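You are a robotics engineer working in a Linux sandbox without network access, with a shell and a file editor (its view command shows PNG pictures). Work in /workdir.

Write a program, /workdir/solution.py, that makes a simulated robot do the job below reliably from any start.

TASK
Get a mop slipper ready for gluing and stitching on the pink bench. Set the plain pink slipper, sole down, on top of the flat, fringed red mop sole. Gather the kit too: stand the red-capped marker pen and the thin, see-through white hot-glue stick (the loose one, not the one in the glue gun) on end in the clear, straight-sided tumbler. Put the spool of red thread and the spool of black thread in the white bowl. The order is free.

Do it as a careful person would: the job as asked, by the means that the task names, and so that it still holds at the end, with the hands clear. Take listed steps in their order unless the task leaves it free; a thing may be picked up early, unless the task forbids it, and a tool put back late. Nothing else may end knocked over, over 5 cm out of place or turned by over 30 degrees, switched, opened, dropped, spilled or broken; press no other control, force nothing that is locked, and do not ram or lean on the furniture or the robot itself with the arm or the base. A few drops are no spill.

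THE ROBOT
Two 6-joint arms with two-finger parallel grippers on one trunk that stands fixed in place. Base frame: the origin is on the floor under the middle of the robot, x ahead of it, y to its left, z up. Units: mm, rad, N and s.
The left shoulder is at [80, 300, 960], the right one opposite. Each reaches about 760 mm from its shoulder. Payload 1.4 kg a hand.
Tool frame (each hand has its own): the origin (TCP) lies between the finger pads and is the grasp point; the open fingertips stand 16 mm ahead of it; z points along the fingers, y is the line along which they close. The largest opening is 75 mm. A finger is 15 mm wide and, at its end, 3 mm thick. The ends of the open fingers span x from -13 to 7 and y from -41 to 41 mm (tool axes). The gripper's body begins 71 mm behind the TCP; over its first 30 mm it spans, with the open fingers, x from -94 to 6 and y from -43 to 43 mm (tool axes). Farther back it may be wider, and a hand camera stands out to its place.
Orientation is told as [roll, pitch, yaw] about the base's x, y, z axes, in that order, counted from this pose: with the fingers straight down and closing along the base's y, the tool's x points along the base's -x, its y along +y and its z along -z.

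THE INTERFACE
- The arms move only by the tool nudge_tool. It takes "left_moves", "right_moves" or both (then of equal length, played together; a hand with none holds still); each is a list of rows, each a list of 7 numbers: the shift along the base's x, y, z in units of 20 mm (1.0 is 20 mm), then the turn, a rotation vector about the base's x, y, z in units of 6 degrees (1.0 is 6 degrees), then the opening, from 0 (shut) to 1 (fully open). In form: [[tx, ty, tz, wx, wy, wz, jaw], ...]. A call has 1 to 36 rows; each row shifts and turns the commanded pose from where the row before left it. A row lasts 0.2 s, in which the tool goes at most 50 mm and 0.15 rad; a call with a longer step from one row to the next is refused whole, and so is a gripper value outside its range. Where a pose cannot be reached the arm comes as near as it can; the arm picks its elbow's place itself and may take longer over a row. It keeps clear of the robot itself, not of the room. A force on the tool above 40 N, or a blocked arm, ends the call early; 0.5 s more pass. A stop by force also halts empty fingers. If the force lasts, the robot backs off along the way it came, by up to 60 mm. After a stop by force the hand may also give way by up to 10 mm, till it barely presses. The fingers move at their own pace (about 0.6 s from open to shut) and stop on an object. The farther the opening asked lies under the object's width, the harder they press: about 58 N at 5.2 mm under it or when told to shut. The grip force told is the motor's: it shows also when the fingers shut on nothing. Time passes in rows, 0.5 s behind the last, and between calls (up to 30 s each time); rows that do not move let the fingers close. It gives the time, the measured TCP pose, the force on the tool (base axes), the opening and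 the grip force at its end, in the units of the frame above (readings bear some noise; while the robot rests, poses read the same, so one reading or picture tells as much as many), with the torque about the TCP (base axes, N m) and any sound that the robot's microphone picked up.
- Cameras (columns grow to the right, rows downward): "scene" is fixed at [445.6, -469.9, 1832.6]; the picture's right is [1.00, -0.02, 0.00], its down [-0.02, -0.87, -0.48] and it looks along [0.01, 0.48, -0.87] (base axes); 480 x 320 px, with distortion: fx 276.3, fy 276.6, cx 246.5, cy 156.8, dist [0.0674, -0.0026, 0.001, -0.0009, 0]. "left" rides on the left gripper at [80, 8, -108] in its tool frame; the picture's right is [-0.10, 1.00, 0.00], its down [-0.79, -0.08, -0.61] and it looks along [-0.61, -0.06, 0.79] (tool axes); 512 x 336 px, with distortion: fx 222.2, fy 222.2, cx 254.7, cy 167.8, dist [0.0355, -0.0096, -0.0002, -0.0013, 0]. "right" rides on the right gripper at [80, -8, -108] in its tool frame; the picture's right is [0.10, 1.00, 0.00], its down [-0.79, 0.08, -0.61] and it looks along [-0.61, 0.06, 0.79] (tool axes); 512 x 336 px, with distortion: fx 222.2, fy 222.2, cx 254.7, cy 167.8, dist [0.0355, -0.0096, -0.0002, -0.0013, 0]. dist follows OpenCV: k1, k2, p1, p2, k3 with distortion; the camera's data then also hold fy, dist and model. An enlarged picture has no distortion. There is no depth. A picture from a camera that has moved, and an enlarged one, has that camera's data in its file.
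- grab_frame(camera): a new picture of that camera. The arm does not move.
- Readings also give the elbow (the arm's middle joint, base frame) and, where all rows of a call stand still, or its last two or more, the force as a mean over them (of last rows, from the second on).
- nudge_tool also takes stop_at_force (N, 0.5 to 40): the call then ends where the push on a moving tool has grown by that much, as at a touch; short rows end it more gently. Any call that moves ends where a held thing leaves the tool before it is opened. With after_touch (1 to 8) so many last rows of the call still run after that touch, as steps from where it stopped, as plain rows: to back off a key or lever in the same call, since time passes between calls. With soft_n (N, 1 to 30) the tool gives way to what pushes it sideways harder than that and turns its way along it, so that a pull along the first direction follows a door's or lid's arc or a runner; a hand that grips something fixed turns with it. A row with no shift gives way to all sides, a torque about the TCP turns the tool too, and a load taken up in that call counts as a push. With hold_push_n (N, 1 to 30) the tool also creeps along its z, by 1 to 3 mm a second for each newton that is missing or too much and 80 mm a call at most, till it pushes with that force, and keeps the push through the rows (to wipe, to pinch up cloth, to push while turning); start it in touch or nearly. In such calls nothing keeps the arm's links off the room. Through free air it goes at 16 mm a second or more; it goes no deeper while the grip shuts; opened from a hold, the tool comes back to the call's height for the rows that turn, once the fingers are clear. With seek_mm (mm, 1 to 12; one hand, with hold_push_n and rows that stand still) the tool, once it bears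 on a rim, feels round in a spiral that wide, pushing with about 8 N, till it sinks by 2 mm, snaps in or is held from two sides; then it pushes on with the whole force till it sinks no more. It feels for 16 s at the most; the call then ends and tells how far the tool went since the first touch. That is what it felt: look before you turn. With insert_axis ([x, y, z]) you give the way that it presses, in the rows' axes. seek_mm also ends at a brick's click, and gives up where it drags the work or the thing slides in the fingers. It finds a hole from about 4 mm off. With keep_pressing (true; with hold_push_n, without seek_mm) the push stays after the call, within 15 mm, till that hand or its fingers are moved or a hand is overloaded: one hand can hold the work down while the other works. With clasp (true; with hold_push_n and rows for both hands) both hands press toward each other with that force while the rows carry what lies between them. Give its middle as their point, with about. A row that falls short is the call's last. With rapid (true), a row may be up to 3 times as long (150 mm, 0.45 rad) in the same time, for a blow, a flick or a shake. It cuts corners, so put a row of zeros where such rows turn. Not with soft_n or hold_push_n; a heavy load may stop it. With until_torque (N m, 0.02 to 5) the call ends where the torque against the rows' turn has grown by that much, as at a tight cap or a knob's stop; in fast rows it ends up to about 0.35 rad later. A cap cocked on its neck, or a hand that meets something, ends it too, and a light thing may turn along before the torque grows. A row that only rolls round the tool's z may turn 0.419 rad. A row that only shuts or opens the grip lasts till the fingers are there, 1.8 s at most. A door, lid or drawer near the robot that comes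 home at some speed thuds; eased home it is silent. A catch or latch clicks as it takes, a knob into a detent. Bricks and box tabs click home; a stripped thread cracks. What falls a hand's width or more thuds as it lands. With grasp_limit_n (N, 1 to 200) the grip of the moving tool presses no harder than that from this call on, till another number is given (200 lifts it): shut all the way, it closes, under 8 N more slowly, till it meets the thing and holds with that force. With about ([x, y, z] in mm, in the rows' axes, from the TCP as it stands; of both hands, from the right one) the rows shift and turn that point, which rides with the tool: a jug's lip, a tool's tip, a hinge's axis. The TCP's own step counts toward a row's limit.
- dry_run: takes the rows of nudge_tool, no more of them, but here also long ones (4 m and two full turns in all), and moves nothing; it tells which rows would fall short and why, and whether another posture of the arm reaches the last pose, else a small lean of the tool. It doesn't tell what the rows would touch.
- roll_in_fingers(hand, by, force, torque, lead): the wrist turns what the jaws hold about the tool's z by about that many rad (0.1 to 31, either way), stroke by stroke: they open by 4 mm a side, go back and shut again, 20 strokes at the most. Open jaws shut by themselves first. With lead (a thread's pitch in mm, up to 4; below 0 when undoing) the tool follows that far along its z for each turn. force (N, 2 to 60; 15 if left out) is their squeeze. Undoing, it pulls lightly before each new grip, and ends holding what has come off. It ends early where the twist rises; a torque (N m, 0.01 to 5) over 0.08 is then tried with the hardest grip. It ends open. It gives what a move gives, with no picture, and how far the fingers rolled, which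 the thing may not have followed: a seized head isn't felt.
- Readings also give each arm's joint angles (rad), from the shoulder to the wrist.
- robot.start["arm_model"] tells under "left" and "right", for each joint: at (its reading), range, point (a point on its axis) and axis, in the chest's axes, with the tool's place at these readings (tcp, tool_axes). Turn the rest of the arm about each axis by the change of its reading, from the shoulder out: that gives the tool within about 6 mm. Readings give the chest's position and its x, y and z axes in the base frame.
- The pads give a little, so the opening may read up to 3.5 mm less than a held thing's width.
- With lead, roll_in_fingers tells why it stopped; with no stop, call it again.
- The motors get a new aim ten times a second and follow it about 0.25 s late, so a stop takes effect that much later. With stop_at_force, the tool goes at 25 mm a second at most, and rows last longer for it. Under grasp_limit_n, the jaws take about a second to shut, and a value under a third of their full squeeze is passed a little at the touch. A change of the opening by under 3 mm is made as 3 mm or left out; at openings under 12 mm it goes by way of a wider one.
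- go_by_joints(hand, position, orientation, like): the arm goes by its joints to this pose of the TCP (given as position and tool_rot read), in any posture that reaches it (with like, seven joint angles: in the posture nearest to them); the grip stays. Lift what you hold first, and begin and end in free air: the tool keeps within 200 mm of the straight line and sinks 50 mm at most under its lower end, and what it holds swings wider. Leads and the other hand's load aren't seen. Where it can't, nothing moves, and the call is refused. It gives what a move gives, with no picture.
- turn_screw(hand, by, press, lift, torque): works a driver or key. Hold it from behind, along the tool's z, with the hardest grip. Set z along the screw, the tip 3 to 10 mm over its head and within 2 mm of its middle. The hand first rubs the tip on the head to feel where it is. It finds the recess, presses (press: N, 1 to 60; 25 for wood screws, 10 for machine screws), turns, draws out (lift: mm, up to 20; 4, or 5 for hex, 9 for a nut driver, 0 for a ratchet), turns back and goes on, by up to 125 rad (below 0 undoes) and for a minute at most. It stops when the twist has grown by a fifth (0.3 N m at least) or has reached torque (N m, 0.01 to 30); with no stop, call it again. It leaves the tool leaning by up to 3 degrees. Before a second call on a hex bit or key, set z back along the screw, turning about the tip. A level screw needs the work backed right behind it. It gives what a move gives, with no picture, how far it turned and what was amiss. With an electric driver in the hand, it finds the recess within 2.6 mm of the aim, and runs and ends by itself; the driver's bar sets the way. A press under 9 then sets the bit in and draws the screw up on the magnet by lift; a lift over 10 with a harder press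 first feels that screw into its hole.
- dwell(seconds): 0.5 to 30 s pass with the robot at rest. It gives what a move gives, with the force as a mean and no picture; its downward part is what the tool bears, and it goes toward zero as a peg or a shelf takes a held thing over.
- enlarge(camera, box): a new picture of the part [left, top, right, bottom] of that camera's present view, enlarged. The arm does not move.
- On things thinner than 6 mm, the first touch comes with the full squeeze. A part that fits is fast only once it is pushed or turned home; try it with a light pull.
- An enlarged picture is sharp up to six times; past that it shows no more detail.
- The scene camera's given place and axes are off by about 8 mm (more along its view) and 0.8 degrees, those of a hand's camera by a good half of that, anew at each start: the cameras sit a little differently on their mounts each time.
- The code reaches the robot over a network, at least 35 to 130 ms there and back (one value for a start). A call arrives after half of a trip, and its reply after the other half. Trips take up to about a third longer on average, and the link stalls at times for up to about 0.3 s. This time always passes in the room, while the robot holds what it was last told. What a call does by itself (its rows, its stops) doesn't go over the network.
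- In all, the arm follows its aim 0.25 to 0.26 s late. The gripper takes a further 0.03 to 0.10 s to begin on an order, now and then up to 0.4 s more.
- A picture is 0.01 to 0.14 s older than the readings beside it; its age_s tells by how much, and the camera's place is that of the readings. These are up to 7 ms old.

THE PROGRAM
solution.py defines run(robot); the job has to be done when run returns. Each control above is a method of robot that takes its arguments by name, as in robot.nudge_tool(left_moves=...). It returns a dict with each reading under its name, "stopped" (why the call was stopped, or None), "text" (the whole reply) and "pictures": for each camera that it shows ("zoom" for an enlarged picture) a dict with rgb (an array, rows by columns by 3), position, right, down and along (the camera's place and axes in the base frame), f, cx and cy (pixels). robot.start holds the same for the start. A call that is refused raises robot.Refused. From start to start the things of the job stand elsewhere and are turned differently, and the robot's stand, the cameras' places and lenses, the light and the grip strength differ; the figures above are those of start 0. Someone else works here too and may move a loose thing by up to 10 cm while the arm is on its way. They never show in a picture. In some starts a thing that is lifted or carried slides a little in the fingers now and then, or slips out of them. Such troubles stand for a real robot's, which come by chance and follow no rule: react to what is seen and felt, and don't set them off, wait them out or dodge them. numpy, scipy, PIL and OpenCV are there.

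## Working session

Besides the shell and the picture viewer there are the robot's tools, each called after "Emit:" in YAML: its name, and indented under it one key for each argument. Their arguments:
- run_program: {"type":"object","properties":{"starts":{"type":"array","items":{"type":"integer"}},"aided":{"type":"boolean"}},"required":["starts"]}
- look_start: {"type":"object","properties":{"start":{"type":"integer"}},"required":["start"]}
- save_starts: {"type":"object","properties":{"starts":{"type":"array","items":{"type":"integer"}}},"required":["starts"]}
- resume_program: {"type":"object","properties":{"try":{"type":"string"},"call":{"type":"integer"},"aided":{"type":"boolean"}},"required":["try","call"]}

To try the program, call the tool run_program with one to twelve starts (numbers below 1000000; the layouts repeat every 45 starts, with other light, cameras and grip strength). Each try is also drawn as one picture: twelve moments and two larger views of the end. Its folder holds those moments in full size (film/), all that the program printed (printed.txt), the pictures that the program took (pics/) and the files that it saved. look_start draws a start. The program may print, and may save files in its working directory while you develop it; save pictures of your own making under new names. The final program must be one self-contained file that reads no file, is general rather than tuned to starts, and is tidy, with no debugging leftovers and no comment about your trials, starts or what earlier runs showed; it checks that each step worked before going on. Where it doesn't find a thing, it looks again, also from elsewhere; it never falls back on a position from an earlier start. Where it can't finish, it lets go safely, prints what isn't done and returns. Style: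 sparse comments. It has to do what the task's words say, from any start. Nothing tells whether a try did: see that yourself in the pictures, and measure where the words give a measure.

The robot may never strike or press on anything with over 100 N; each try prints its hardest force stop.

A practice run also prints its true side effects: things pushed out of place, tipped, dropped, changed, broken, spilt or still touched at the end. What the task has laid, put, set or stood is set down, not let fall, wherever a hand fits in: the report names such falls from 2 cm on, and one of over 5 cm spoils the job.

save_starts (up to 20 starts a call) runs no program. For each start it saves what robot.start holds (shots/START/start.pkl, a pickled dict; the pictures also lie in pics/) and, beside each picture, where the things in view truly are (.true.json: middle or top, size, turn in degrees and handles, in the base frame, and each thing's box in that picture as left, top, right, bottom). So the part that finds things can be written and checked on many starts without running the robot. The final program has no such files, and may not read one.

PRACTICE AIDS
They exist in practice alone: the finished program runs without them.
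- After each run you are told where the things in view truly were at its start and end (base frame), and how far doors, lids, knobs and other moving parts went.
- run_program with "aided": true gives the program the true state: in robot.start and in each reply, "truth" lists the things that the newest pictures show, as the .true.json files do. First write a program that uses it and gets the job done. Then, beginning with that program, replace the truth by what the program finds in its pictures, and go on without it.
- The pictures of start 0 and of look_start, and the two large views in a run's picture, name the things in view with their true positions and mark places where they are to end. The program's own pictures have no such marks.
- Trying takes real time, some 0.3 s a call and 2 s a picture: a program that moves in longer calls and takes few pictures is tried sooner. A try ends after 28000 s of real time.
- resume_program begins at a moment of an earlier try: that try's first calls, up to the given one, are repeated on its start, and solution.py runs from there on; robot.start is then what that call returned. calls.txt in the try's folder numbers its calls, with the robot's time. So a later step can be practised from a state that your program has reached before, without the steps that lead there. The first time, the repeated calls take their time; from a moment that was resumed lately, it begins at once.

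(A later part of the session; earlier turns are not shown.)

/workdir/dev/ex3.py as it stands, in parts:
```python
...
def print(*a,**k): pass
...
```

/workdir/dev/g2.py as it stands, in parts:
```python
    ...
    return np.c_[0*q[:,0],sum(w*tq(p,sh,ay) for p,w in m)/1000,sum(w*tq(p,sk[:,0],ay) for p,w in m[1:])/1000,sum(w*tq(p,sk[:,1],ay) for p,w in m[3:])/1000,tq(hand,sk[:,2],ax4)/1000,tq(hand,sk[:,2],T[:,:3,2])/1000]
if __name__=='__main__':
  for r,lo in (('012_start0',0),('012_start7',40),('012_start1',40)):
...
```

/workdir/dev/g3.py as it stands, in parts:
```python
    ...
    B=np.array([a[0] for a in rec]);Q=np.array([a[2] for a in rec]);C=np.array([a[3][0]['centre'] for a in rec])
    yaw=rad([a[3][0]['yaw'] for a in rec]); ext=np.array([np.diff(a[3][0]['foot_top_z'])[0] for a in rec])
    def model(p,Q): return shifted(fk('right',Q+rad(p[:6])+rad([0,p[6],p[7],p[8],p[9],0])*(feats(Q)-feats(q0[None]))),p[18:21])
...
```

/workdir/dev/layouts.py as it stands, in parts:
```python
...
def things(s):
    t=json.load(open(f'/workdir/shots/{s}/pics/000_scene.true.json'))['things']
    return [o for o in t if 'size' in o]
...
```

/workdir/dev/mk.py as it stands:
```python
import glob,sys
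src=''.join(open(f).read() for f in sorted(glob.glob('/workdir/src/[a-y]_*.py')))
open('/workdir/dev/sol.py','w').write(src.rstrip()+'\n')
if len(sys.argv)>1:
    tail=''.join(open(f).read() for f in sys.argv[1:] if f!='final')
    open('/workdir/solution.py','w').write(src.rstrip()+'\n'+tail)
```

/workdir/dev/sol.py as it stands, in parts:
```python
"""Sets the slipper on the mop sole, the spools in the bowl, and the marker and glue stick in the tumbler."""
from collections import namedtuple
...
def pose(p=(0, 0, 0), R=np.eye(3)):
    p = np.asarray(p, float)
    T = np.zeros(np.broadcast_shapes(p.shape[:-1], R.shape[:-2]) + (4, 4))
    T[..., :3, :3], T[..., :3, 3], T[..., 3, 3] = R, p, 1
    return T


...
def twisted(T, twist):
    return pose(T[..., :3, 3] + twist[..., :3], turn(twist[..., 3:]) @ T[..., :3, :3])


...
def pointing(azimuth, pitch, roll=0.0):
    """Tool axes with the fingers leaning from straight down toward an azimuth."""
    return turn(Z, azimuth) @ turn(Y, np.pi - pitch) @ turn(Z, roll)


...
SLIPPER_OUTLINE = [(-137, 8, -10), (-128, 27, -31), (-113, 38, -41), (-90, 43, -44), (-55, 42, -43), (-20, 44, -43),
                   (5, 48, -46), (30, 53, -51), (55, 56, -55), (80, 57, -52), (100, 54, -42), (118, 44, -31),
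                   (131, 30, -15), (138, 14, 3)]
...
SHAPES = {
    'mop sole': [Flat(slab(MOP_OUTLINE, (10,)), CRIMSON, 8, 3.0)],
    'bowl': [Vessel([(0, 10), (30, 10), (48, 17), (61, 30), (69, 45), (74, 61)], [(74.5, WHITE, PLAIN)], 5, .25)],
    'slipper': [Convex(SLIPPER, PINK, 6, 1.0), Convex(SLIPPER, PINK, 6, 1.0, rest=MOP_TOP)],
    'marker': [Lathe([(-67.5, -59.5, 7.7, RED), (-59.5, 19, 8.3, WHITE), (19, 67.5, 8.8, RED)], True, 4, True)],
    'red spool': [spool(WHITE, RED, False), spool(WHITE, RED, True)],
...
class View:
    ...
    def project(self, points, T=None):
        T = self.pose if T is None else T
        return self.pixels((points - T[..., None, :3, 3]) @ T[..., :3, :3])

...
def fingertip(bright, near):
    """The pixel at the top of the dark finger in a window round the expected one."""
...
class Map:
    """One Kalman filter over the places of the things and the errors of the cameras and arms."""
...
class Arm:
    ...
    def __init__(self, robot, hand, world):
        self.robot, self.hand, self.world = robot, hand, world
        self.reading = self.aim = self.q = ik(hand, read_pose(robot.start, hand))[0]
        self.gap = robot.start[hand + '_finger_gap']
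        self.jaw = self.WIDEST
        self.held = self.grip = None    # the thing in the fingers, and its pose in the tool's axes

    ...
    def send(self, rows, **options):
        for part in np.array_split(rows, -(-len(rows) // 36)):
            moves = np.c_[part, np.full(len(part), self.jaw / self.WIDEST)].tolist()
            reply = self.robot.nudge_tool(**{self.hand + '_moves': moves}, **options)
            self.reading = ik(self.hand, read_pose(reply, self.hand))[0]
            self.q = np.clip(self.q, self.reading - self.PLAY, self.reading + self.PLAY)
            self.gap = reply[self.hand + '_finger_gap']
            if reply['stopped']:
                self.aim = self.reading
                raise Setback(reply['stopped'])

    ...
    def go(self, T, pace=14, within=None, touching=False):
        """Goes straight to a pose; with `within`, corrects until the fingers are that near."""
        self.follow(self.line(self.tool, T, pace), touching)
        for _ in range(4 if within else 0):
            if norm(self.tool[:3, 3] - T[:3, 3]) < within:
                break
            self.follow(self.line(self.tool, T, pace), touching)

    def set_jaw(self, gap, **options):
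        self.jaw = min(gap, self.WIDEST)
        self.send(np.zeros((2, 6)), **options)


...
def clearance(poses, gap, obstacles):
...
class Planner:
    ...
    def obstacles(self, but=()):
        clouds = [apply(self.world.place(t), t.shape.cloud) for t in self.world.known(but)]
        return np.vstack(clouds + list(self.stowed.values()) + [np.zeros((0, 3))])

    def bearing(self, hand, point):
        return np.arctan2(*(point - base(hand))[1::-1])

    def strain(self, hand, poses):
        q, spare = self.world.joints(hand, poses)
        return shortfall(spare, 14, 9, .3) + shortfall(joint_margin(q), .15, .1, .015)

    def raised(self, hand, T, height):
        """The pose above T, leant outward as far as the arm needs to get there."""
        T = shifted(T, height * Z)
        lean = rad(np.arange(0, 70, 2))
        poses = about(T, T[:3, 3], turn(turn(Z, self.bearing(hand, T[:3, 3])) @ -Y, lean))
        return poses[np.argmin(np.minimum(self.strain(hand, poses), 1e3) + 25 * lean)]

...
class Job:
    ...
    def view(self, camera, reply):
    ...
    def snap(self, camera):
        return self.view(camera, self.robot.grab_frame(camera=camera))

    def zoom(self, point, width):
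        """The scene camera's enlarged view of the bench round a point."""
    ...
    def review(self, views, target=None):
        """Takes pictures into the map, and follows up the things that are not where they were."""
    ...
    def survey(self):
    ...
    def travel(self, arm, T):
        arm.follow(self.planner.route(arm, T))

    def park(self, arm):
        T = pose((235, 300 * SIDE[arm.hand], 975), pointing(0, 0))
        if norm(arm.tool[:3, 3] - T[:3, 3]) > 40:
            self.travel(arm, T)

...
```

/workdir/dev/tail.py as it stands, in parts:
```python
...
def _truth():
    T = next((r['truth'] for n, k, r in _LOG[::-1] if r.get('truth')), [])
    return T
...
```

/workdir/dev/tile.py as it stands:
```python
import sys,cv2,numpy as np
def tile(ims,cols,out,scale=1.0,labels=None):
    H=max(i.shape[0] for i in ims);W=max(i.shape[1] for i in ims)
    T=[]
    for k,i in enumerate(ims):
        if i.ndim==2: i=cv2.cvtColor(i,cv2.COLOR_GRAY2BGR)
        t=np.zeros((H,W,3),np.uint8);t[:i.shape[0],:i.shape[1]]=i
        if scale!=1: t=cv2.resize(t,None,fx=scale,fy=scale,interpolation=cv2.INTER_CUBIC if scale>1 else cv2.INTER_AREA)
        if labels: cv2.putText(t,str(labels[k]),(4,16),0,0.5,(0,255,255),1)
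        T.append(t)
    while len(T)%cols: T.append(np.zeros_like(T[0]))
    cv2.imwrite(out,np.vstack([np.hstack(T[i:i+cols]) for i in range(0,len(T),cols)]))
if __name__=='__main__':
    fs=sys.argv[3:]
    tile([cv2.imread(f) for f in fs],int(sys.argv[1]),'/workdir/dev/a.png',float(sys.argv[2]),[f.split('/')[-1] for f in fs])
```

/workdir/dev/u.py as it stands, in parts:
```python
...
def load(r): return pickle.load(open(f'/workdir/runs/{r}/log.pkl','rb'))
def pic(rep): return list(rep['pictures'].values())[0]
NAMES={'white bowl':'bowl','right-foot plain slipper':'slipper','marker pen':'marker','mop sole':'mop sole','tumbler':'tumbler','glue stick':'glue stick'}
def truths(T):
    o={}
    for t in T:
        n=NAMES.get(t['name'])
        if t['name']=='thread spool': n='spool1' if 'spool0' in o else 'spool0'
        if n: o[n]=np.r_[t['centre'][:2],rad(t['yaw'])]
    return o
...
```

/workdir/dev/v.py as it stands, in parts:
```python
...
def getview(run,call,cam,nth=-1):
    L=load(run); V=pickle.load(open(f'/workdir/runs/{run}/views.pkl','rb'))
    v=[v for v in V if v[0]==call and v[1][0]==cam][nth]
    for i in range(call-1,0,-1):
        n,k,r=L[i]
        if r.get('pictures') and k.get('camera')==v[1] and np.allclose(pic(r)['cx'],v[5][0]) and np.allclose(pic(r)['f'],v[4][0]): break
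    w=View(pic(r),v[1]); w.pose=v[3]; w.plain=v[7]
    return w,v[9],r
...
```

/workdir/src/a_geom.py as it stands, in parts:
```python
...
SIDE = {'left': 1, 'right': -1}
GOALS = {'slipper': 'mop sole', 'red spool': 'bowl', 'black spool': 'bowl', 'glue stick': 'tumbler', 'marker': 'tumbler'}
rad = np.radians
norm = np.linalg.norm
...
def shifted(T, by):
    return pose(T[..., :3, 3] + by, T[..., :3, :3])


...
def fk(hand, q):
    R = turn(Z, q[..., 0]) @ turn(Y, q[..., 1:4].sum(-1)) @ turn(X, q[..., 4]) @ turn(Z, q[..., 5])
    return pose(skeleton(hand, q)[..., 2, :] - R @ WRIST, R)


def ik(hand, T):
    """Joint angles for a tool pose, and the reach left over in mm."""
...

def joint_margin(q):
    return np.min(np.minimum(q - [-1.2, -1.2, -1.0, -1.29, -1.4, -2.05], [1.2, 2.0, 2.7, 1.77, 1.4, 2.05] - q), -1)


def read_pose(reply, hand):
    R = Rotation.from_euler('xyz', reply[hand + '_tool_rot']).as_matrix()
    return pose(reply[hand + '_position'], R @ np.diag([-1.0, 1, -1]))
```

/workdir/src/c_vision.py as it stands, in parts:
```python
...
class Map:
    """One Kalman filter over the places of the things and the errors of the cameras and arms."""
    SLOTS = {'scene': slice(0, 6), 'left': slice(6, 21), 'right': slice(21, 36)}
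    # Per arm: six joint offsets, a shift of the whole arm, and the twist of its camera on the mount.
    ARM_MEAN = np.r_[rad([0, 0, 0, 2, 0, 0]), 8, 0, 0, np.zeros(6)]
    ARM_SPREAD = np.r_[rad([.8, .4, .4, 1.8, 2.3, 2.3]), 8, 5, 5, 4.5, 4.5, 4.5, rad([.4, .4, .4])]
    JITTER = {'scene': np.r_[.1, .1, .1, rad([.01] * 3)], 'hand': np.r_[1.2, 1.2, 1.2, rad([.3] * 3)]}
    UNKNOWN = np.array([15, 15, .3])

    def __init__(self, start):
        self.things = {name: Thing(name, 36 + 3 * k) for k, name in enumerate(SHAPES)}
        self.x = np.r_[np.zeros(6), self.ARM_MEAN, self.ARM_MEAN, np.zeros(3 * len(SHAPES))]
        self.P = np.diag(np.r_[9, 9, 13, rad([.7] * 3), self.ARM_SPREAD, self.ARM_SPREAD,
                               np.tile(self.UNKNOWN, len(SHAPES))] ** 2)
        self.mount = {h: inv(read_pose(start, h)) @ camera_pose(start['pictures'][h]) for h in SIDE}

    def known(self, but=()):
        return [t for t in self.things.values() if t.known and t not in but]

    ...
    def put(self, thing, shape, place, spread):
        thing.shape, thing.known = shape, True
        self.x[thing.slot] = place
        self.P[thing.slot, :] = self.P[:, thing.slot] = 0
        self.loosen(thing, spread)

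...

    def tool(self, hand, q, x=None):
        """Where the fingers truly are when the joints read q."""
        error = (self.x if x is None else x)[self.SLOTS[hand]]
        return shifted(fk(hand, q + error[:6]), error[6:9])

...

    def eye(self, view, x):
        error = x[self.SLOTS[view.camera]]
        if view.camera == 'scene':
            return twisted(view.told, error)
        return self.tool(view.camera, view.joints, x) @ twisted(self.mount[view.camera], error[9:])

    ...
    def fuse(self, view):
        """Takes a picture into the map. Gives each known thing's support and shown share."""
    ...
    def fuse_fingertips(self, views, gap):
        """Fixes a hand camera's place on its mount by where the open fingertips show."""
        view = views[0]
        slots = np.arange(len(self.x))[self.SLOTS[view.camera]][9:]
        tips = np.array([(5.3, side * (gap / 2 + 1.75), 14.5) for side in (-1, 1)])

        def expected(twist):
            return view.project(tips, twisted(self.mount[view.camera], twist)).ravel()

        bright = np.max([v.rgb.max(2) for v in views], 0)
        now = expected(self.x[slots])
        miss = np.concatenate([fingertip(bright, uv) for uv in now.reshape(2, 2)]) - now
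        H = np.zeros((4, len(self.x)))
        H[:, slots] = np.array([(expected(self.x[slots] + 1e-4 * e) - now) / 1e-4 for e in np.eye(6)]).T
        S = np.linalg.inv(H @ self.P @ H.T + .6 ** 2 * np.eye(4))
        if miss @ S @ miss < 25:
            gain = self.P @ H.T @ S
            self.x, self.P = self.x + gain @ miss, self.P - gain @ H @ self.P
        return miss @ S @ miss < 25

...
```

View /workdir/dev/a.png

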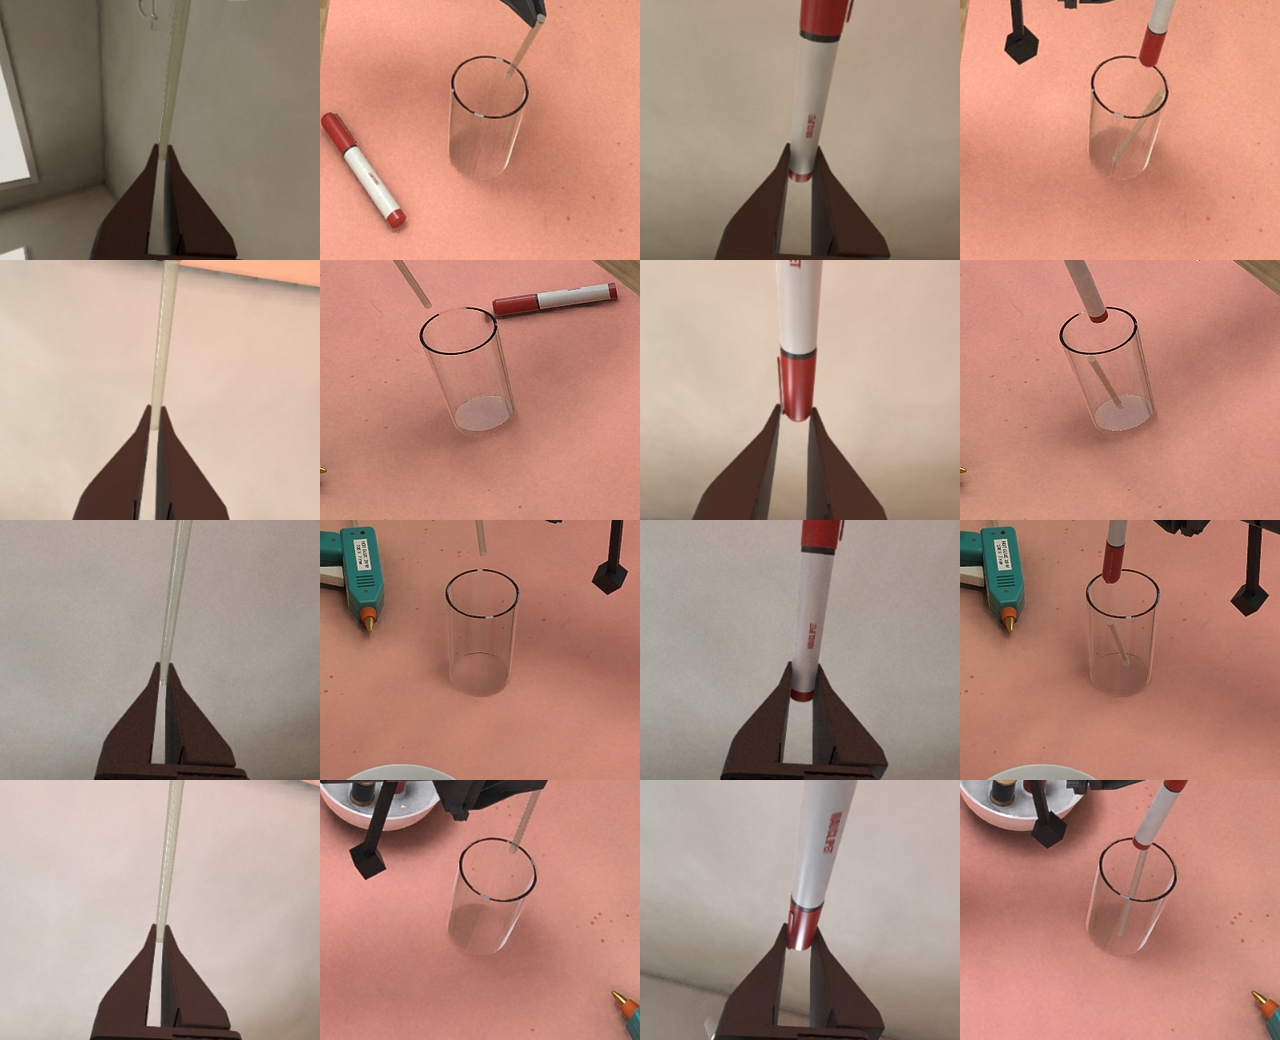

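```bash
cd /workdir && python3 - <<'E'
s=open('src/a_geom.py').read()
s=s.replace('''def joint_margin(q):''','''def sag(q):
    """How far the links bend under their own weight, as joint angles."""
    upper, hand, none = q[..., 1], q[..., 1:4].sum(-1), 0 * q[..., 0]
    return rad(np.stack([none, .28 * np.sin(upper) + .06 * np.sin(hand), none, .42 * np.sin(hand),
                         .55 * np.cos(hand) * np.sin(q[..., 4]), none], -1))


def joint_margin(q):''')
open('src/a_geom.py','w').write(s)
s=open('src/c_vision.py').read()
s=s.replace('''    ARM_MEAN = np.r_[rad([0, 0, 0, 2, 0, 0]), 8, 0, 0, np.zeros(6)]
    ARM_SPREAD = np.r_[rad([.8, .4, .4, 1.8, 2.3, 2.3]), 8, 5, 5, 4.5, 4.5, 4.5, rad([.4, .4, .4])]
''','''    ARM_SPREAD = np.r_[rad([.4, .25, .25, 2.3, 2.3, 2.3]), .8, .8, .8, 4.5, 4.5, 4.5, rad([.4, .4, .4])]
''')
s=s.replace('''        self.x = np.r_[np.zeros(6), self.ARM_MEAN, self.ARM_MEAN, np.zeros(3 * len(SHAPES))]
''','''        self.x = np.zeros(36 + 3 * len(SHAPES))
''')
s=s.replace('''for h in SIDE}

    def known''','''for h in SIDE}
        self.home = {h: ik(h, read_pose(start, h))[0] for h in SIDE}

    def known''')
old=s[s.index("    def tool(self, hand, q, x=None):"):s.index("    def eye(self, view, x):")]
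new='''    def errors(self, hand, x):
        """Joint offsets, and the shift by which the arm reads the true place in its home posture."""
        error, home = x[self.SLOTS[hand]], self.home[hand]
        at = fk(hand, np.array([home, home + error[:6]]))[:, :3, 3]
        return error[:6] - sag(home), error[6:9] + at[0] - at[1]

    def tool(self, hand, q, x=None):
        """Where the fingers truly are when the joints read q."""
        offsets, shift = self.errors(hand, self.x if x is None else x)
        return shifted(fk(hand, q + offsets + sag(q)), shift)

    def joints(self, hand, T):
        offsets, shift = self.errors(hand, self.x)
        q, spare = ik(hand, shifted(T, -shift))
        return q - offsets - sag(q - offsets), spare

'''
s=s.replace(old,new)
open('src/c_vision.py','w').write(s)
E
python3 dev/mk.py
cat > dev/rp.py <<'E'
"""replays the pictures of a run through the current map; things are seeded from the run's own map"""
from u import *
TN={'slipper':'right-foot plain slipper','bowl':'white bowl','marker':'marker pen','red spool':'thread spool','black spool':'thread spool'}
def true_of(T,name,near):
    c=[t for t in T if t['name']==TN.get(name,name)]
    return min(c,key=lambda t:norm(np.array(t['centre'][:2])-near[:2])) if c else None
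class R:
    def __init__(s,L): s.start=L[0][2]
def replay(run,upto=28,cb=None):
    L=load(run); V=pickle.load(open(f'/workdir/runs/{run}/views.pkl','rb'))
    job=Job(R(L)); W=job.world; pend={'left':[],'right':[],'scene':[]}
    for n,(k,x) in V[0][9].items(): W.put(W.things[n],SHAPES[n][k],x,8)
    for i,(n,k,r) in enumerate(L[1:upto],1):
        if n=='nudge_tool':
            a=job.arms['left' if 'left_moves' in k else 'right']
            a.reading=ik(a.hand,read_pose(r,a.hand))[0]; a.q=np.clip(a.q,a.reading-a.PLAY,a.reading+a.PLAY); a.gap=r[a.hand+'_finger_gap']
        elif r.get('pictures'):
            v=job.view(k['camera'],r); c=k['camera']
            if n=='grab_frame' and c=='scene': continue
            if i<28:
                pend[c].append(v)
                if c=='scene': W.fuse(v)
                elif len(pend[c])==3:
                    W.fuse_fingertips(pend[c],75.1)
                    for w in pend[c]: W.fuse(w)
            elif cb: cb(job,i,v,r)
    return job,L
if __name__=='__main__':
    E=[]
    for run in sys.argv[1:]:
        job,L=replay(run); W=job.world; T=L[0][2]['truth']
        e={t.name:W.x[t.slot][:2]-true_of(T,t.name,W.x[t.slot])['centre'][:2] for t in W.known()}
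        np.set_printoptions(precision=1)
        print(run[4:],' '.join('%s%s'%(n[:2],v) for n,v in e.items()).replace('  ',' '),'|',*[np.degrees(W.x[W.SLOTS[h]][:6]) for h in SIDE])
        E.append(np.r_[[np.degrees(W.x[W.SLOTS[h]][:6]) for h in SIDE]])
    np.set_printoptions(precision=2); E=np.vstack(E); print(E.mean(0),E.std(0))
E
time python3 dev/rp.py $(cd runs; ls -d 011_*)
```

```text
start1 mo[-2.6 -8.4] bo[-1.4 -1.1] sl[-1.4 -1.1] ma[-1.1 -0.2] re[-1.2 -0.1] bl[-1.  0.2] tu[-0.6 1.3] gl[-2.3 1.7] | [-0.2  0.1 -0.  -1.5  0.1 -1.5] [ 0.1  0.  -0.  -2.9  1.2  0.9]
start10 mo[-0.6 -2.3] bo[-2.4 -1.2] sl[-2.4 -1.5] ma[-4.1 0.2] re[-3.2 -1.2] bl[-3.1 -1.7] tu[-2.7 -0.5] gl[-5.6 -1.9] | [-0.   0.   0.  -0.4  1.4  3.3] [-0.1 -0.  -0.   3.9  0.4  1. ]
start11 mo[ 1.3 -6.5] bo[ 1.2 -2.2] sl[ 1.3 -2.9] ma[3.1 0.2] re[ 2.2 -1.6] bl[ 2.3 -1. ] tu[ 2. -0.1] gl[2. 0.7] | [-0.   0.1  0.  -5.1  0.9 -1.9] [-0.1  0.1  0.  -0.7  0.9 -2.3]
start12 mo[-3.8 -4.7] bo[-3.7 -1. ] sl[-4.1 -2.5] ma[-4.5 1.7] re[-4.8 -0.6] bl[-4.2 0.2] tu[-4.2 0.4] gl[-4.  4.1] | [-0.2  0.1  0.   3.7  2.4 -5.9] [ 0.1 -0.1 -0.1 -2.3  1.3  1.9]
start2 mo[-1.5 -4.9] bo[-0.8 -0.3] sl[-0.8 -1.3] ma[ 0.8 -0.3] re[0.1 1.1] bl[0.4 1. ] tu[0.7 1.5] gl[0.4 3.1] | [-0.1  0.1  0.   0.   0.7  3.1] [-0.1  0.   0.  -0.2 -0.7  0.1]
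start3 mo[-0.3 -4.4] bo[-4.3 -3.6] sl[-3.4 -3.7] ma[-5.3 -0.5] re[-6. -4.9] bl[-6.8 -4.3] tu[-7.1 -5.8] gl[-5.6 -8. ] | [-0.2  0.1 -0.  -3.1  1.4 -0.6] [-0.  -0.1 -0.1  2.2  1.1  2.4]
start4 mo[ 3.9 -4.1] bo[ 0.3 -4.2] sl[ 1.4 -4.5] ma[-0.4 -3.3] re[-0.1 -4.7] bl[ 0.8 -3.7] tu[ 0.1 -3.7] gl[-3.1 -3.1] | [-0.2  0.1  0.1  1.  -0.5  1.6] [-0.3  0.   0.   2.9  0.1 -3.1]
start5 mo[-3.7 -7.2] bo[-4.4 -3.5] sl[-4.1 -4. ] ma[-5.3 0.2] re[-6. -2.9] bl[-5.1 -1.8] tu[-5.7 -2.1] gl[-4.9 -1.7] | [-0.2  0.1  0.   2.7 -0.3 -4.3] [ 0.1 -0.1 -0.1  2.2 -0.7 -0.5]
start6 mo[-3.6 -9.8] bo[-3.8 -1.7] sl[-3.8 -2.2] ma[-3.4 0. ] re[-4. -1.9] bl[-4.1 -0.8] tu[-4.1 -0.2] gl[-4.3 -1. ] | [-0.3 -0.  -0.   0.9  1.4 -0.5] [ 0.  -0.  -0.1 -0.4 -0.4  0.2]
start7 mo[ 1.2 -5. ] bo[ 0.4 -0.4] sl[ 0.4 -1. ] ma[-0.2 -0.2] re[0.4 0. ] bl[0.7 0.9] tu[0.7 1. ] gl[-1.9 3.5] | [-0.   0.1  0.1  4.4  0.9  0.7] [-0.1  0.1  0.  -1.5 -0.5 -1.1]
start8 mo[0.9 2.4] bo[0.7 2. ] sl[-0.3 1.1] ma[1.2 3. ] re[1.3 3.2] bl[1.7 3.2] tu[1.7 3.9] gl[ 2. 15.3] | [ 0.2  0.1  0.   1.6 -0.1 -1.5] [0.1 0.1 0.1 0.3 0.1 2. ]
start9 mo[-5.4 3.7] bo[-3.9 4.1] sl[-4.2 3.7] ma[-2.1 4.7] re[-3.  4.8] bl[-1.9 3.6] tu[-2.8 5.7] gl[-4.9 10.6] | [-0.  -0.1 -0.1  0.3 -1.   0.9] [ 0.3 -0.  -0.   0.9 -0.4  1.3]
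[-0.05  0.02 -0.    0.37  0.39 -0.17] [0.14 0.07 0.05 2.34 0.87 2.23]
real	0m17.104s
user	0m22.824s
sys	0m1.179s
```

```bash
cd /workdir && cat > dev/rp2.py <<'E'
from rp import *
import rp
from multiprocessing import Pool
def one(run):
    cv2.setNumThreads(1)
    L=load(run); V=pickle.load(open(f'/workdir/runs/{run}/views.pkl','rb'))
    job,_=replay(run); W=job.world; x0=W.x.copy()
    job=Job(R(L)); W=job.world; W.x[:36]=x0[:36]*1
    Map.loosen0=getattr(Map,'loosen0',Map.loosen)
    views={'left':[],'right':[]}; allv=[]
    for i,(n,k,r) in enumerate(L[1:],1):
        if n=='nudge_tool':
            a=job.arms['left' if 'left_moves' in k else 'right']
            a.reading=ik(a.hand,read_pose(r,a.hand))[0]; a.q=np.clip(a.q,a.reading-a.PLAY,a.reading+a.PLAY); a.gap=r[a.hand+'_finger_gap']
        elif r.get('pictures') and k['camera']!='scene':
            c=k['camera']; v=job.view(c,r)
            if i<28: views[c].append(v)
            if job.arms[c].gap<30 or (c=='left' and job.arms[c].gap<70): continue
            T=r['truth']
            for t in W.things.values():
                t.known=False
                if t.name not in V[0][9] or t.name in('mop sole','glue stick'): continue
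                kx,x=V[0][9][t.name]; tr=true_of(T,t.name,x)
                if tr is None or tr['foot_top_z'][0]>801 or norm(np.array(tr['centre'][:2])-x[:2])>25: continue
                yaw=x[2]
                if t.name in('slipper','marker'): yaw=rad(tr['yaw']); yaw+=np.pi*(np.cos(yaw-x[2])<0)
                W.put(t,SHAPES[t.name][0],(*tr['centre'][:2],yaw),.4 if t.name!='slipper' else 1.5)
            W.fuse(v)
    out=[]
    for h in SIDE:
        s=np.arange(len(W.x))[W.SLOTS[h]]; M=twisted(W.mount[h],W.x[s[9:]]); v=views[h][0]
        tips=np.array([(5.3,side*(75.1/2+1.75),14.5) for side in(-1,1)])
        now=v.project(tips,M); bright=np.max([w.rgb.max(2) for w in views[h]],0)
        miss=np.array([fingertip(bright,uv) for uv in now])-now
        out.append((h,miss.ravel(),W.x[s[9:12]],x0[s[9:12]],np.sqrt(np.diag(W.P))[s[9:12]],np.degrees(W.x[s[:6]]),W.x[s[6:9]]))
    return out
if __name__=='__main__':
    np.set_printoptions(precision=1); A=[]
    for run,o in zip(sys.argv[1:],Pool(2).map(one,sys.argv[1:])):
        for a in o: print(run[4:],*a); A.append(np.r_[a[1],a[2]-a[3],a[2],a[5],a[6]])
    np.set_printoptions(precision=2); A=np.array(A); print(np.median(A[::2],0),np.median(A[1::2],0),A.std(0),sep='\n')
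E
time python3 dev/rp2.py $(cd runs; ls -d 011_*) | tail -14
```

```text
start4 right [-0.4  0.4 -0.2  0.7] [ 0.7 -0.5 -4.8] [ 1.  -0.4 -4.7] [4.2 3.8 4.2] [-0.3  0.   0.   3.2 -0.4 -3.1] [ 0.  -0.9  0.6]
start5 left [2.2 4.9 1.7 4.7] [-4.9 -0.3  4.2] [-2.7 -1.4  5.2] [1.4 1.6 1.8] [-0.1  0.1  0.1  3.  -0.6 -4.4] [ 0.2 -1.   0.3]
start5 right [-0.2  2.3  1.1  2.5] [ 3.   4.6 -2.9] [ 3.8  4.2 -1.1] [1.2 1.5 1.3] [-0.2  0.  -0.1  2.  -0.8 -0.9] [-0.5  0.   0.4]
start6 left [2.  3.7 1.1 3.8] [  1.8  -0.4 -10.3] [ 3.6 -1.3 -9.4] [1.4 1.6 1.6] [-0.   0.  -0.   1.3  1.3 -0.3] [-0.2 -0.9  0.4]
start6 right [-0.6  2.1  0.6  2.4] [ 4.4 -2.8 -4.9] [ 4.6 -2.6 -3. ] [1.3 1.6 1.5] [-0.3 -0.  -0.  -0.6 -0.7 -0.2] [-0.2  0.5  0.6]
start7 left [0.3 3.7 0.7 3.3] [-1.4  1.1 -1.3] [-0.4  1.   0.7] [1.4 1.6 1.5] [0.  0.1 0.1 4.7 0.9 1. ] [ 0.5 -0.7  0.3]
start7 right [-0.7  0.3 -1.1  0.2] [-2.3 -3.2  1.4] [-2.1 -2.2  0.8] [1.  1.1 1.2] [-0.1 -0.  -0.  -1.4 -0.6 -1.2] [-0.   0.3  0.2]
start8 left [-1.   2.5 -0.9  2.1] [ 0.6 -5.1  1.8] [ 1.7 -4.4  2.5] [1.3 1.5 1.6] [ 0.1  0.1  0.   1.7 -0.  -1.5] [0.1 0.1 0.5]
start8 right [-0.9  2.6  0.1  2.3] [ 1.4 -3.  -2.5] [ 1.8 -2.5 -0.2] [1.  1.4 1.3] [-0.1  0.1  0.1  0.6  0.1  1.9] [0.4 0.7 0.5]
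start9 left [-0.7  3.8 -1.1  3.9] [-3.1 -3.  -5.8] [-0.6 -1.9 -5.4] [1.6 2.1 2.3] [-0.1 -0.1 -0.1  0.2 -1.   1. ] [-0.4  0.5  0.5]
start9 right [-1.5  3.8 -1.2  3.3] [ 2.5 -4.7 -8.5] [ 3.9 -3.8 -6.3] [1.6 1.6 2.2] [ 0.  -0.  -0.   0.9 -0.2  1.1] [-0.1  0.6  0.3]
[ 0.75  3.7   0.92  3.61 -1.51  0.47 -0.97 -0.36 -1.58  0.44 -0.04  0.09  0.03  0.79  0.84 -0.57  0.14 -0.75  0.41]
[-0.57  1.92  0.    2.08 -0.33 -0.26 -1.35  1.17 -2.15 -2.72 -0.09  0.03 -0.03  0.4  -0.04  0.38 -0.06  0.27  0.38]
[1.37 1.47 1.12 1.39 0.83 0.75 1.07 3.66 2.27 4.57 0.14 0.12 0.08 2.37 0.9  2.27 0.51 0.63 0.18]
real	0m20.124s
user	0m37.058s
sys	0m2.041s
```

```bash
cd /workdir && sed -i 's/tips = np.array(\[(5.3, side \* (gap \/ 2 + 1.75), 14.5)/tips = np.array([(3.9, side * (gap \/ 2 + 1.75), 13.4)/' src/c_vision.py && grep -n "tips = np.array" src/c_vision.py && cat > dev/t1.py <<'E'
from u import *
import re
for run in sys.argv[1:]:
    L=load(run); last={}
    for i,(n,k,r) in enumerate(L):
        if r.get('stopped'): print(run,i,'STOP',r['stopped'][:60],r['t'],r['right_position'],r['left_position'])
        cur={}
        for t in r.get('truth',[]):
            if t['name'] in NAMES or t['name']=='thread spool': cur.setdefault(t['name'],[]).append(t)
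        for nme,ts in cur.items():
            for t in ts:
                if t['foot_top_z'][0]>801 or nme not in last: continue
                d=[norm(np.array(t['centre'])-o['centre']) for o,_ in last[nme]]
                if min(d)>8 and len(ts)==len(last[nme]):
                    o=[o for o in last[nme] if min(norm(np.array(u['centre'])-o[0]['centre']) for u in ts)>8][0]
                    print(run,i,nme,o[0]['centre'],'(call %d)->'%o[1],t['centre'],'tilt',t['tilt'],'yaw',o[0]['yaw'],t['yaw'])
            if len(ts)>=len(last.get(nme,[])): last[nme]=[(t,i) for t in ts]
    N=open(f'/workdir/runs/{run}/notes.txt').read(); out=[]
    for seg in N.split(' take [')[1:]:
        name=seg.split(']')[0]; d=re.findall(r'tilt (\d+) yaw \S+ d=\[(.*?)\]',seg.split('set_down')[0].split('SETBACK')[0])
        if len(d)>1:
            a,b=(np.array(x[1].split(),float) for x in (d[0],d[-1])); out.append('%s %.0f'%(name.split(',')[1][:5],norm(a-b))+('/t%s'%d[0][0] if 'slip' in name else ''))
    print('   ',run,out)
E
python3 dev/t1.py $(cd runs; ls -d 011_*)
```

```text
330:        tips = np.array([(3.9, side * (gap / 2 + 1.75), 13.4) for side in (-1, 1)])
    011_start1 ['slipp 1/t3', 'red s 1', 'black 2', 'glue  1', 'marke 4']
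    011_start10 ['slipp 1/t2', 'red s 2', 'black 1', 'glue  2', 'marke 1']
011_start11 55 thread spool [561.0, -92.0, 821.0] (call 54)-> [556.0, -35.0, 821.0] tilt 0 yaw 169.0 168.0
    011_start11 ['slipp 3/t3', 'red s 1', 'black 1', 'glue  0', 'marke 1']
    011_start12 ['slipp 1/t2', 'black 5', 'glue  2', 'marke 1']
011_start2 28 right-foot plain slipper [647.0, 135.0, 834.0] (call 27)-> [727.0, 114.0, 834.0] tilt 0 yaw 175.0 176.0
    011_start2 ['red s 4', 'black 2', 'glue  3', 'marke 1']
    011_start3 ['slipp 3/t2', 'red s 1', 'black 1', 'glue  1', 'marke 1']
011_start4 62 thread spool [767.0, -121.0, 821.0] (call 61)-> [779.0, -113.0, 821.0] tilt 0 yaw 149.0 124.0
    011_start4 ['slipp 1/t1', 'black 9', 'glue  9', 'marke 2']
011_start5 81 tumbler [732.0, -218.0, 855.0] (call 80)-> [733.0, -304.0, 855.0] tilt 0 yaw -83.0 -84.0
    011_start5 ['slipp 6/t1', 'red s 1', 'black 2', 'glue  1', 'marke 2']
    011_start6 ['slipp 1/t2', 'red s 1', 'black 1', 'glue  1', 'marke 1']
011_start7 28 right-foot plain slipper [614.0, 215.0, 834.0] (call 27)-> [669.0, 281.0, 834.0] tilt 0 yaw 3.0 6.0
    011_start7 ['slipp 1/t2', 'black 2', 'glue  1', 'marke 2']
011_start8 83 thread spool [645.0, -236.0, 821.0] (call 82)-> [593.0, -263.0, 821.0] tilt 0 yaw 137.0 134.0
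011_start8 161 STOP stopped in row 5 (right hand): the held thing left the tool; 274.5 [513.6, -350.5, 903.6] [230.6, 291.1, 978.0]
011_start8 161 marker pen [522.0, -299.0, 852.0] (call 160)-> [517.0, -316.0, 810.0] tilt 36 yaw 87.0 85.0
    011_start8 ['slipp 2/t1', 'red s 1', 'black 0', 'glue  1', 'marke 3']
011_start9 41 right-foot plain slipper [730.0, 230.0, 834.0] (call 40)-> [726.0, 223.0, 834.0] tilt 1 yaw 178.0 177.0
    011_start9 ['slipp 1/t10', 'red s 2', 'glue  1', 'marke 1']
```

```bash
cd /workdir && python3 - <<'E'
import sys; sys.path.insert(0,'dev')
from u import *
import re
ims=[]
for run in ('010_start0','011_start3'):
    L=load(run); N=open(f'runs/{run}/notes.txt').read()
    c=int(re.findall(r'(\d+) approach \[left,mop',N)[0])
    ims.append(np.hstack([pic(L[c-2][2])['rgb'],cv2.resize(pic(L[c-1][2])['rgb'],(504,336))]))
cv2.imwrite('dev/a.png',np.vstack(ims)[:,:,::-1])
E
```

```text
(no output)
```

View /workdir/dev/a.png

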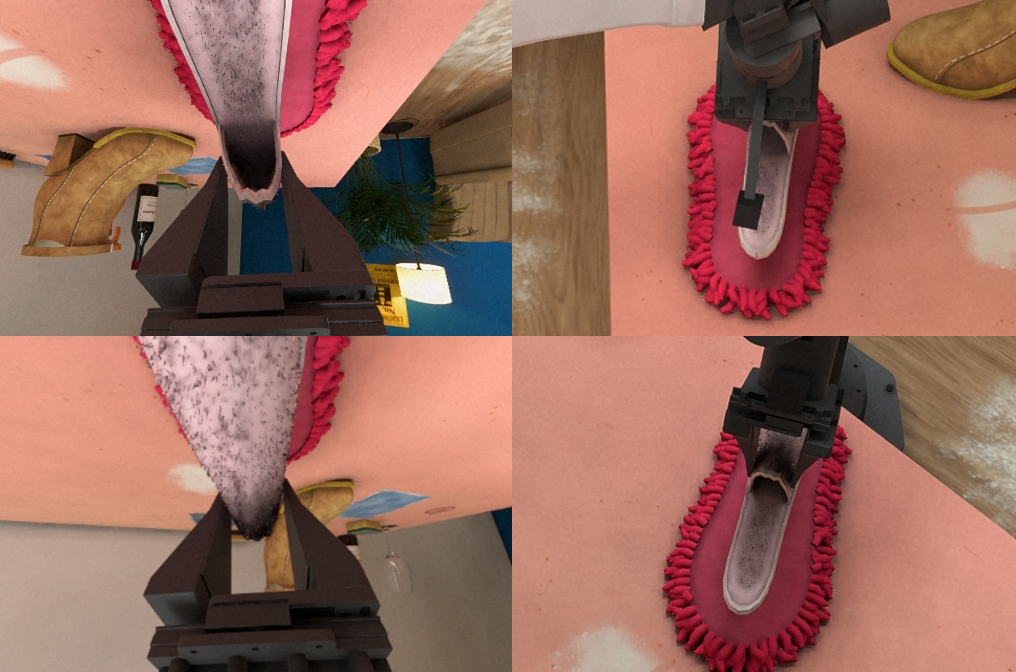

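```bash
cd /workdir && cat > dev/exp_grasp.py <<'E'

def _tr(name, near):
    return min([t for t in _truth() if t['name'] == name], key=lambda t: norm(np.array(t['centre'][:2]) - near[:2]))
def _run(robot):
    job = Job(robot); W = job.world
    job.survey(); out = []
    arm = job.arms['left']; th = W.things['slipper']
    toe_near = np.cos(W.x[th.slot][2]) < 0
    cfg = [(25, 46), (50, 44), (80, 38), (105, 26), (121, 12), (121, 5), (127, 5)] if toe_near else [(-118, 4), (-124, 4), (-129, 4), (-124, 4)]
    for k, (x, tips) in enumerate(cfg):
        job.review([job.zoom(W.x[th.slot], 480)], th)
        place = W.place(th); pitch = rad(40 if k < len(cfg) - 1 else 10)
        R = pointing(np.pi * toe_near, pitch); ax = 7 * min(pitch / rad(30), 1)
        y = np.interp(x, *np.array([(a, (l + r) / 2) for a, l, r in SLIPPER_OUTLINE]).T)
        T = place @ pose(np.array([x, y, tips + (7 - ax) * np.sin(pitch)]) - R @ [ax, 0, 16], R)
        job.travel(arm, shifted(T, 80 * Z)); arm.go(shifted(T, 45 * Z), within=1.5)
        robot.grab_frame(camera='scene'); t0 = _tr('right-foot plain slipper', place[:3, 3])
        arm.go(T, 7, within=2, touching=True); e = arm.tool[:3, 3] - T[:3, 3]; t1 = _tr('right-foot plain slipper', place[:3, 3])
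        arm.set_jaw(0, grasp_limit_n=30); g = arm.gap; t2 = _tr('right-foot plain slipper', place[:3, 3]); A = arm.tool
        try: arm.go(shifted(arm.tool, 40 * Z), 10); arm.send(np.zeros((10, 6)))
        except Setback: pass
        t3 = _tr('right-foot plain slipper', place[:3, 3])
        out.append(f"{x} {tips} err {e} pushed {np.array(t1['centre']) - t0['centre']} shut {np.array(t2['centre']) - t1['centre']} gap {g} -> {arm.gap} lifted {np.array(t3['centre']) - t2['centre']} tilt {t3['tilt']} foot {t3['foot_top_z'][0]}")
        try: arm.go(A, 7, touching=True)
        except Setback: pass
        arm.set_jaw(75); arm.go(shifted(arm.tool, 80 * Z)); job.park(arm)
    arm = job.arms['right']; th = W.things['red spool']
    for roll, pitch, height, depth in [(30, 64, 36, 6), (-30, 64, 36, 6), (45, 70, 36, 6), (45, 70, 36, 11), (-45, 70, 30, 6), (58, 74, 36, 6)]:
        job.review([job.zoom(W.x[th.slot], 480)], th)
        if not th.known or th.shape.lying: break
        p = W.place(th)[:3, 3]
        for sw in rad(np.array([0, 10, -10, 20, -20, 30, -30, 40, -40])):
            R = pointing(job.planner.bearing('right', p) + sw, rad(pitch), rad(roll))
            T = pose(p + height * Z - depth * R[:, 2], R)
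            cl = clearance(np.array([T, shifted(T, 30 * Z)]), 70, job.planner.obstacles([th])).min()
            if cl > 3 and np.isfinite(job.planner.strain('right', T[None])[0]): break
        else: out.append(f'{roll} {pitch} none {cl}'); continue
        arm.set_jaw(70); job.travel(arm, job.planner.raised('right', T, 60)); job.review([job.snap('right')], th); arm.go(shifted(T, 35 * Z), within=1.5)
        robot.grab_frame(camera='scene'); t0 = _tr('thread spool', p)
        arm.go(T, 7, within=2, touching=True); e = arm.tool[:3, 3] - T[:3, 3]; t1 = _tr('thread spool', p); job.snap('right')
        arm.set_jaw(0, grasp_limit_n=30); g = arm.gap; t2 = _tr('thread spool', p); A = arm.tool
        try: arm.go(shifted(arm.tool, 40 * Z), 10); arm.send(np.zeros((10, 6)))
        except Setback: pass
        t3 = _tr('thread spool', p); job.snap('right')
        out.append(f"{roll} {pitch} {height} {depth} clear {cl:.0f} err {e} pushed {np.array(t1['centre']) - t0['centre']} shut {np.array(t2['centre']) - t1['centre']} t{t2['tilt']} gap {g} -> {arm.gap} lifted {np.array(t3['centre']) - t2['centre']} tilt {t3['tilt']}")
        try: arm.go(A, 7, touching=True)
        except Setback: pass
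        arm.set_jaw(70); arm.go(shifted(arm.tool, 60 * Z)); job.park(arm)
    open('exp.txt', 'w').write('\n'.join(out) + '\n')
E
python3 dev/mk.py dev/tail.py dev/exp_grasp.py
```

```text
(no output)
```

Emit:
run_program:
  starts: [3,10]
  aided: true

```text
start 3: the program ran to its end; ended at 312 s after 154 calls; force stops 0; side effects: none; picture: runs/013_start3/film.png
truly, at the start (base frame, mm): thread spool middle [672.0, -73.0, 821.0], turned -13.0 degrees; white bowl middle [518.0, 38.0, 831.0], turned 170.0 degrees; thread spool middle [521.0, -202.0, 821.0], turned 106.0 degrees; glue stick middle [603.0, -177.0, 803.0], turned 108.0 degrees; tumbler middle [686.0, -191.0, 855.0], turned -34.0 degrees; marker pen middle [529.0, -299.0, 809.0], turned -28.0 degrees; right-foot plain slipper middle [577.0, 202.0, 834.0], turned -178.0 degrees; mop sole middle [617.0, 423.0, 808.0], turned 31.0 degrees; craft drawer middle [670.0, 300.0, 673.0], slid to 0.0 (shut 0.0, open 340.0); mending drawer middle [670.0, -233.0, 673.0], slid to 0.0 (shut 0.0, open 340.0)
truly, at the end (base frame, mm): thread spool middle [675.0, -75.0, 821.0], turned -11.0 degrees; white bowl middle [518.0, 38.0, 831.0], turned 170.0 degrees; thread spool middle [521.0, -202.0, 821.0], turned 106.0 degrees; glue stick middle [603.0, -177.0, 803.0], turned 108.0 degrees; tumbler middle [686.0, -191.0, 855.0], turned -34.0 degrees; marker pen middle [529.0, -299.0, 809.0], turned -28.0 degrees; right-foot plain slipper middle [664.0, 218.0, 834.0], turned -180.0 degrees; mop sole middle [617.0, 423.0, 808.0], turned 31.0 degrees
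truly, parts that move: craft drawer slides from 0 (shut) to 340 (open) mm: 0 at the start, 0 to 0 on the way, 0 at the end; mending drawer slides from 0 (shut) to 340 (open) mm: 0 at the start, 0 to 0 on the way, 0 at the end; glue gun trigger slides from 0 (shut) to 14 (open) mm: -0 at the start, -0 to -0 on the way, -0 at the end; loaded glue stick slides from 0 (shut) to 80 (open) mm: 0 at the start, 0 to 0 on the way, 0 at the end

start 10: the program crashed; ended at 83 s after 35 calls; force stops 0; side effects: slipper is still touched; picture: runs/013_start10/film.png
truly, at the start (base frame, mm): thread spool middle [690.0, -223.0, 821.0], turned 80.0 degrees; white bowl middle [573.0, -51.0, 831.0], turned 6.0 degrees; thread spool middle [717.0, -123.0, 821.0], turned 129.0 degrees; glue stick middle [564.0, -224.0, 803.0], turned -160.0 degrees; tumbler middle [602.0, -347.0, 855.0], turned -55.0 degrees; marker pen middle [587.0, -479.0, 809.0], turned 56.0 degrees; right-foot plain slipper middle [650.0, 111.0, 834.0], turned 0.0 degrees; mop sole middle [652.0, 367.0, 808.0], turned -11.0 degrees; mending drawer middle [720.0, -333.0, 673.0], slid to 0.0 (shut 0.0, open 340.0); craft drawer middle [720.0, 200.0, 673.0], slid to 0.0 (shut 0.0, open 340.0)
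truly, at the end (base frame, mm): thread spool middle [690.0, -223.0, 821.0], turned 80.0 degrees; white bowl middle [573.0, -51.0, 831.0], turned 6.0 degrees; thread spool middle [717.0, -123.0, 821.0], turned 129.0 degrees; glue stick middle [564.0, -224.0, 803.0], turned -160.0 degrees; tumbler middle [602.0, -347.0, 855.0], turned -55.0 degrees; marker pen middle [587.0, -479.0, 809.0], turned 56.0 degrees; right-foot plain slipper middle [669.0, 101.0, 834.0], turned -7.0 degrees; mop sole middle [652.0, 367.0, 808.0], turned -11.0 degrees; craft drawer middle [720.0, 200.0, 673.0], slid to 0.0 (shut 0.0, open 340.0)
truly, parts that move: mending drawer slides from 0 (shut) to 340 (open) mm: 0 at the start, 0 to 0 on the way, 0 at the end; craft drawer slides from 0 (shut) to 340 (open) mm: 0 at the start, 0 to 0 on the way, 0 at the end
Traceback (most recent call last):
  File "solution.py", line 1295, in run
    p = _Proxy(robot); _run(p)
                       ~~~~^^^
  File "solution.py", line 1321, in _run
    arm.set_jaw(0, grasp_limit_n=30); g = arm.gap; t2 = _tr('right-foot plain slipper', place[:3, 3]); A = arm.tool
    ~~~~~~~~~~~^^^^^^^^^^^^^^^^^^^^^
  File "solution.py", line 1257, in g
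    try: r = f(self, *a, **k)
             ~^^^^^^^^^^^^^^^
  File "solution.py", line 768, in set_jaw
    self.send(np.zeros((2, 6)), **options)
    ~~~~~~~~~^^^^^^^^^^^^^^^^^^^^^^^^^^^^^
  File "solution.py", line 724, in send
    raise Setback(reply['stopped'])
<run_path>.Setback: stopped in row 2 (left hand): the held thing left the tool; the commanded pose is now the measured one
```

```bash
cd /workdir && cat runs/013_start*/exp.txt | sed 's/  */ /g'
```

```text
25 46 err [0.6 0.6 0. ] pushed [0. 0. 0.] shut [ 7. 1. -3.] gap 0.0 -> 0.0 lifted [0. 0. 3.] tilt 0 foot 800.0
50 44 err [ 0.3 -0.9 0.7] pushed [0. 0. 0.] shut [ 9. -2. -2.] gap 0.0 -> 0.0 lifted [0. 0. 2.] tilt 0 foot 800.0
80 38 err [ 0.1 -0.8 0.1] pushed [1. 1. 0.] shut [10. 3. -1.] gap 0.0 -> 0.0 lifted [0. 0. 1.] tilt 0 foot 800.0
105 26 err [-0.1 -0.2 0.4] pushed [0. 0. 0.] shut [17. -3. 0.] gap 0.0 -> 0.0 lifted [0. 0. 0.] tilt 0 foot 800.0
121 12 err [-0.4 0.9 -1.5] pushed [0. 0. 0.] shut [13. 3. 0.] gap 0.0 -> 0.0 lifted [0. 0. 0.] tilt 0 foot 800.0
121 5 err [-0.4 0.7 0.2] pushed [0. 0. 0.] shut [18. 4. 0.] gap 0.0 -> 0.0 lifted [0. 0. 0.] tilt 0 foot 800.0
127 5 err [-0.2 0.3 0.3] pushed [0. 0. 0.] shut [11. 4. 0.] gap 0.0 -> 0.0 lifted [0. 0. 0.] tilt 0 foot 800.0
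30 64 none -17.039608001708984
-30 64 36 6 clear 5 err [-0.5 -0.3 -0.2] pushed [0. 0. 0.] shut [2. 1. 2.] t6 gap 25.8 -> 25.7 lifted [-2. 0. 31.] tilt 6
45 70 none -17.95594024658203
45 70 none -18.69883155822754
-45 70 none -3.1667456119677126
58 74 none -16.113405227661133
```

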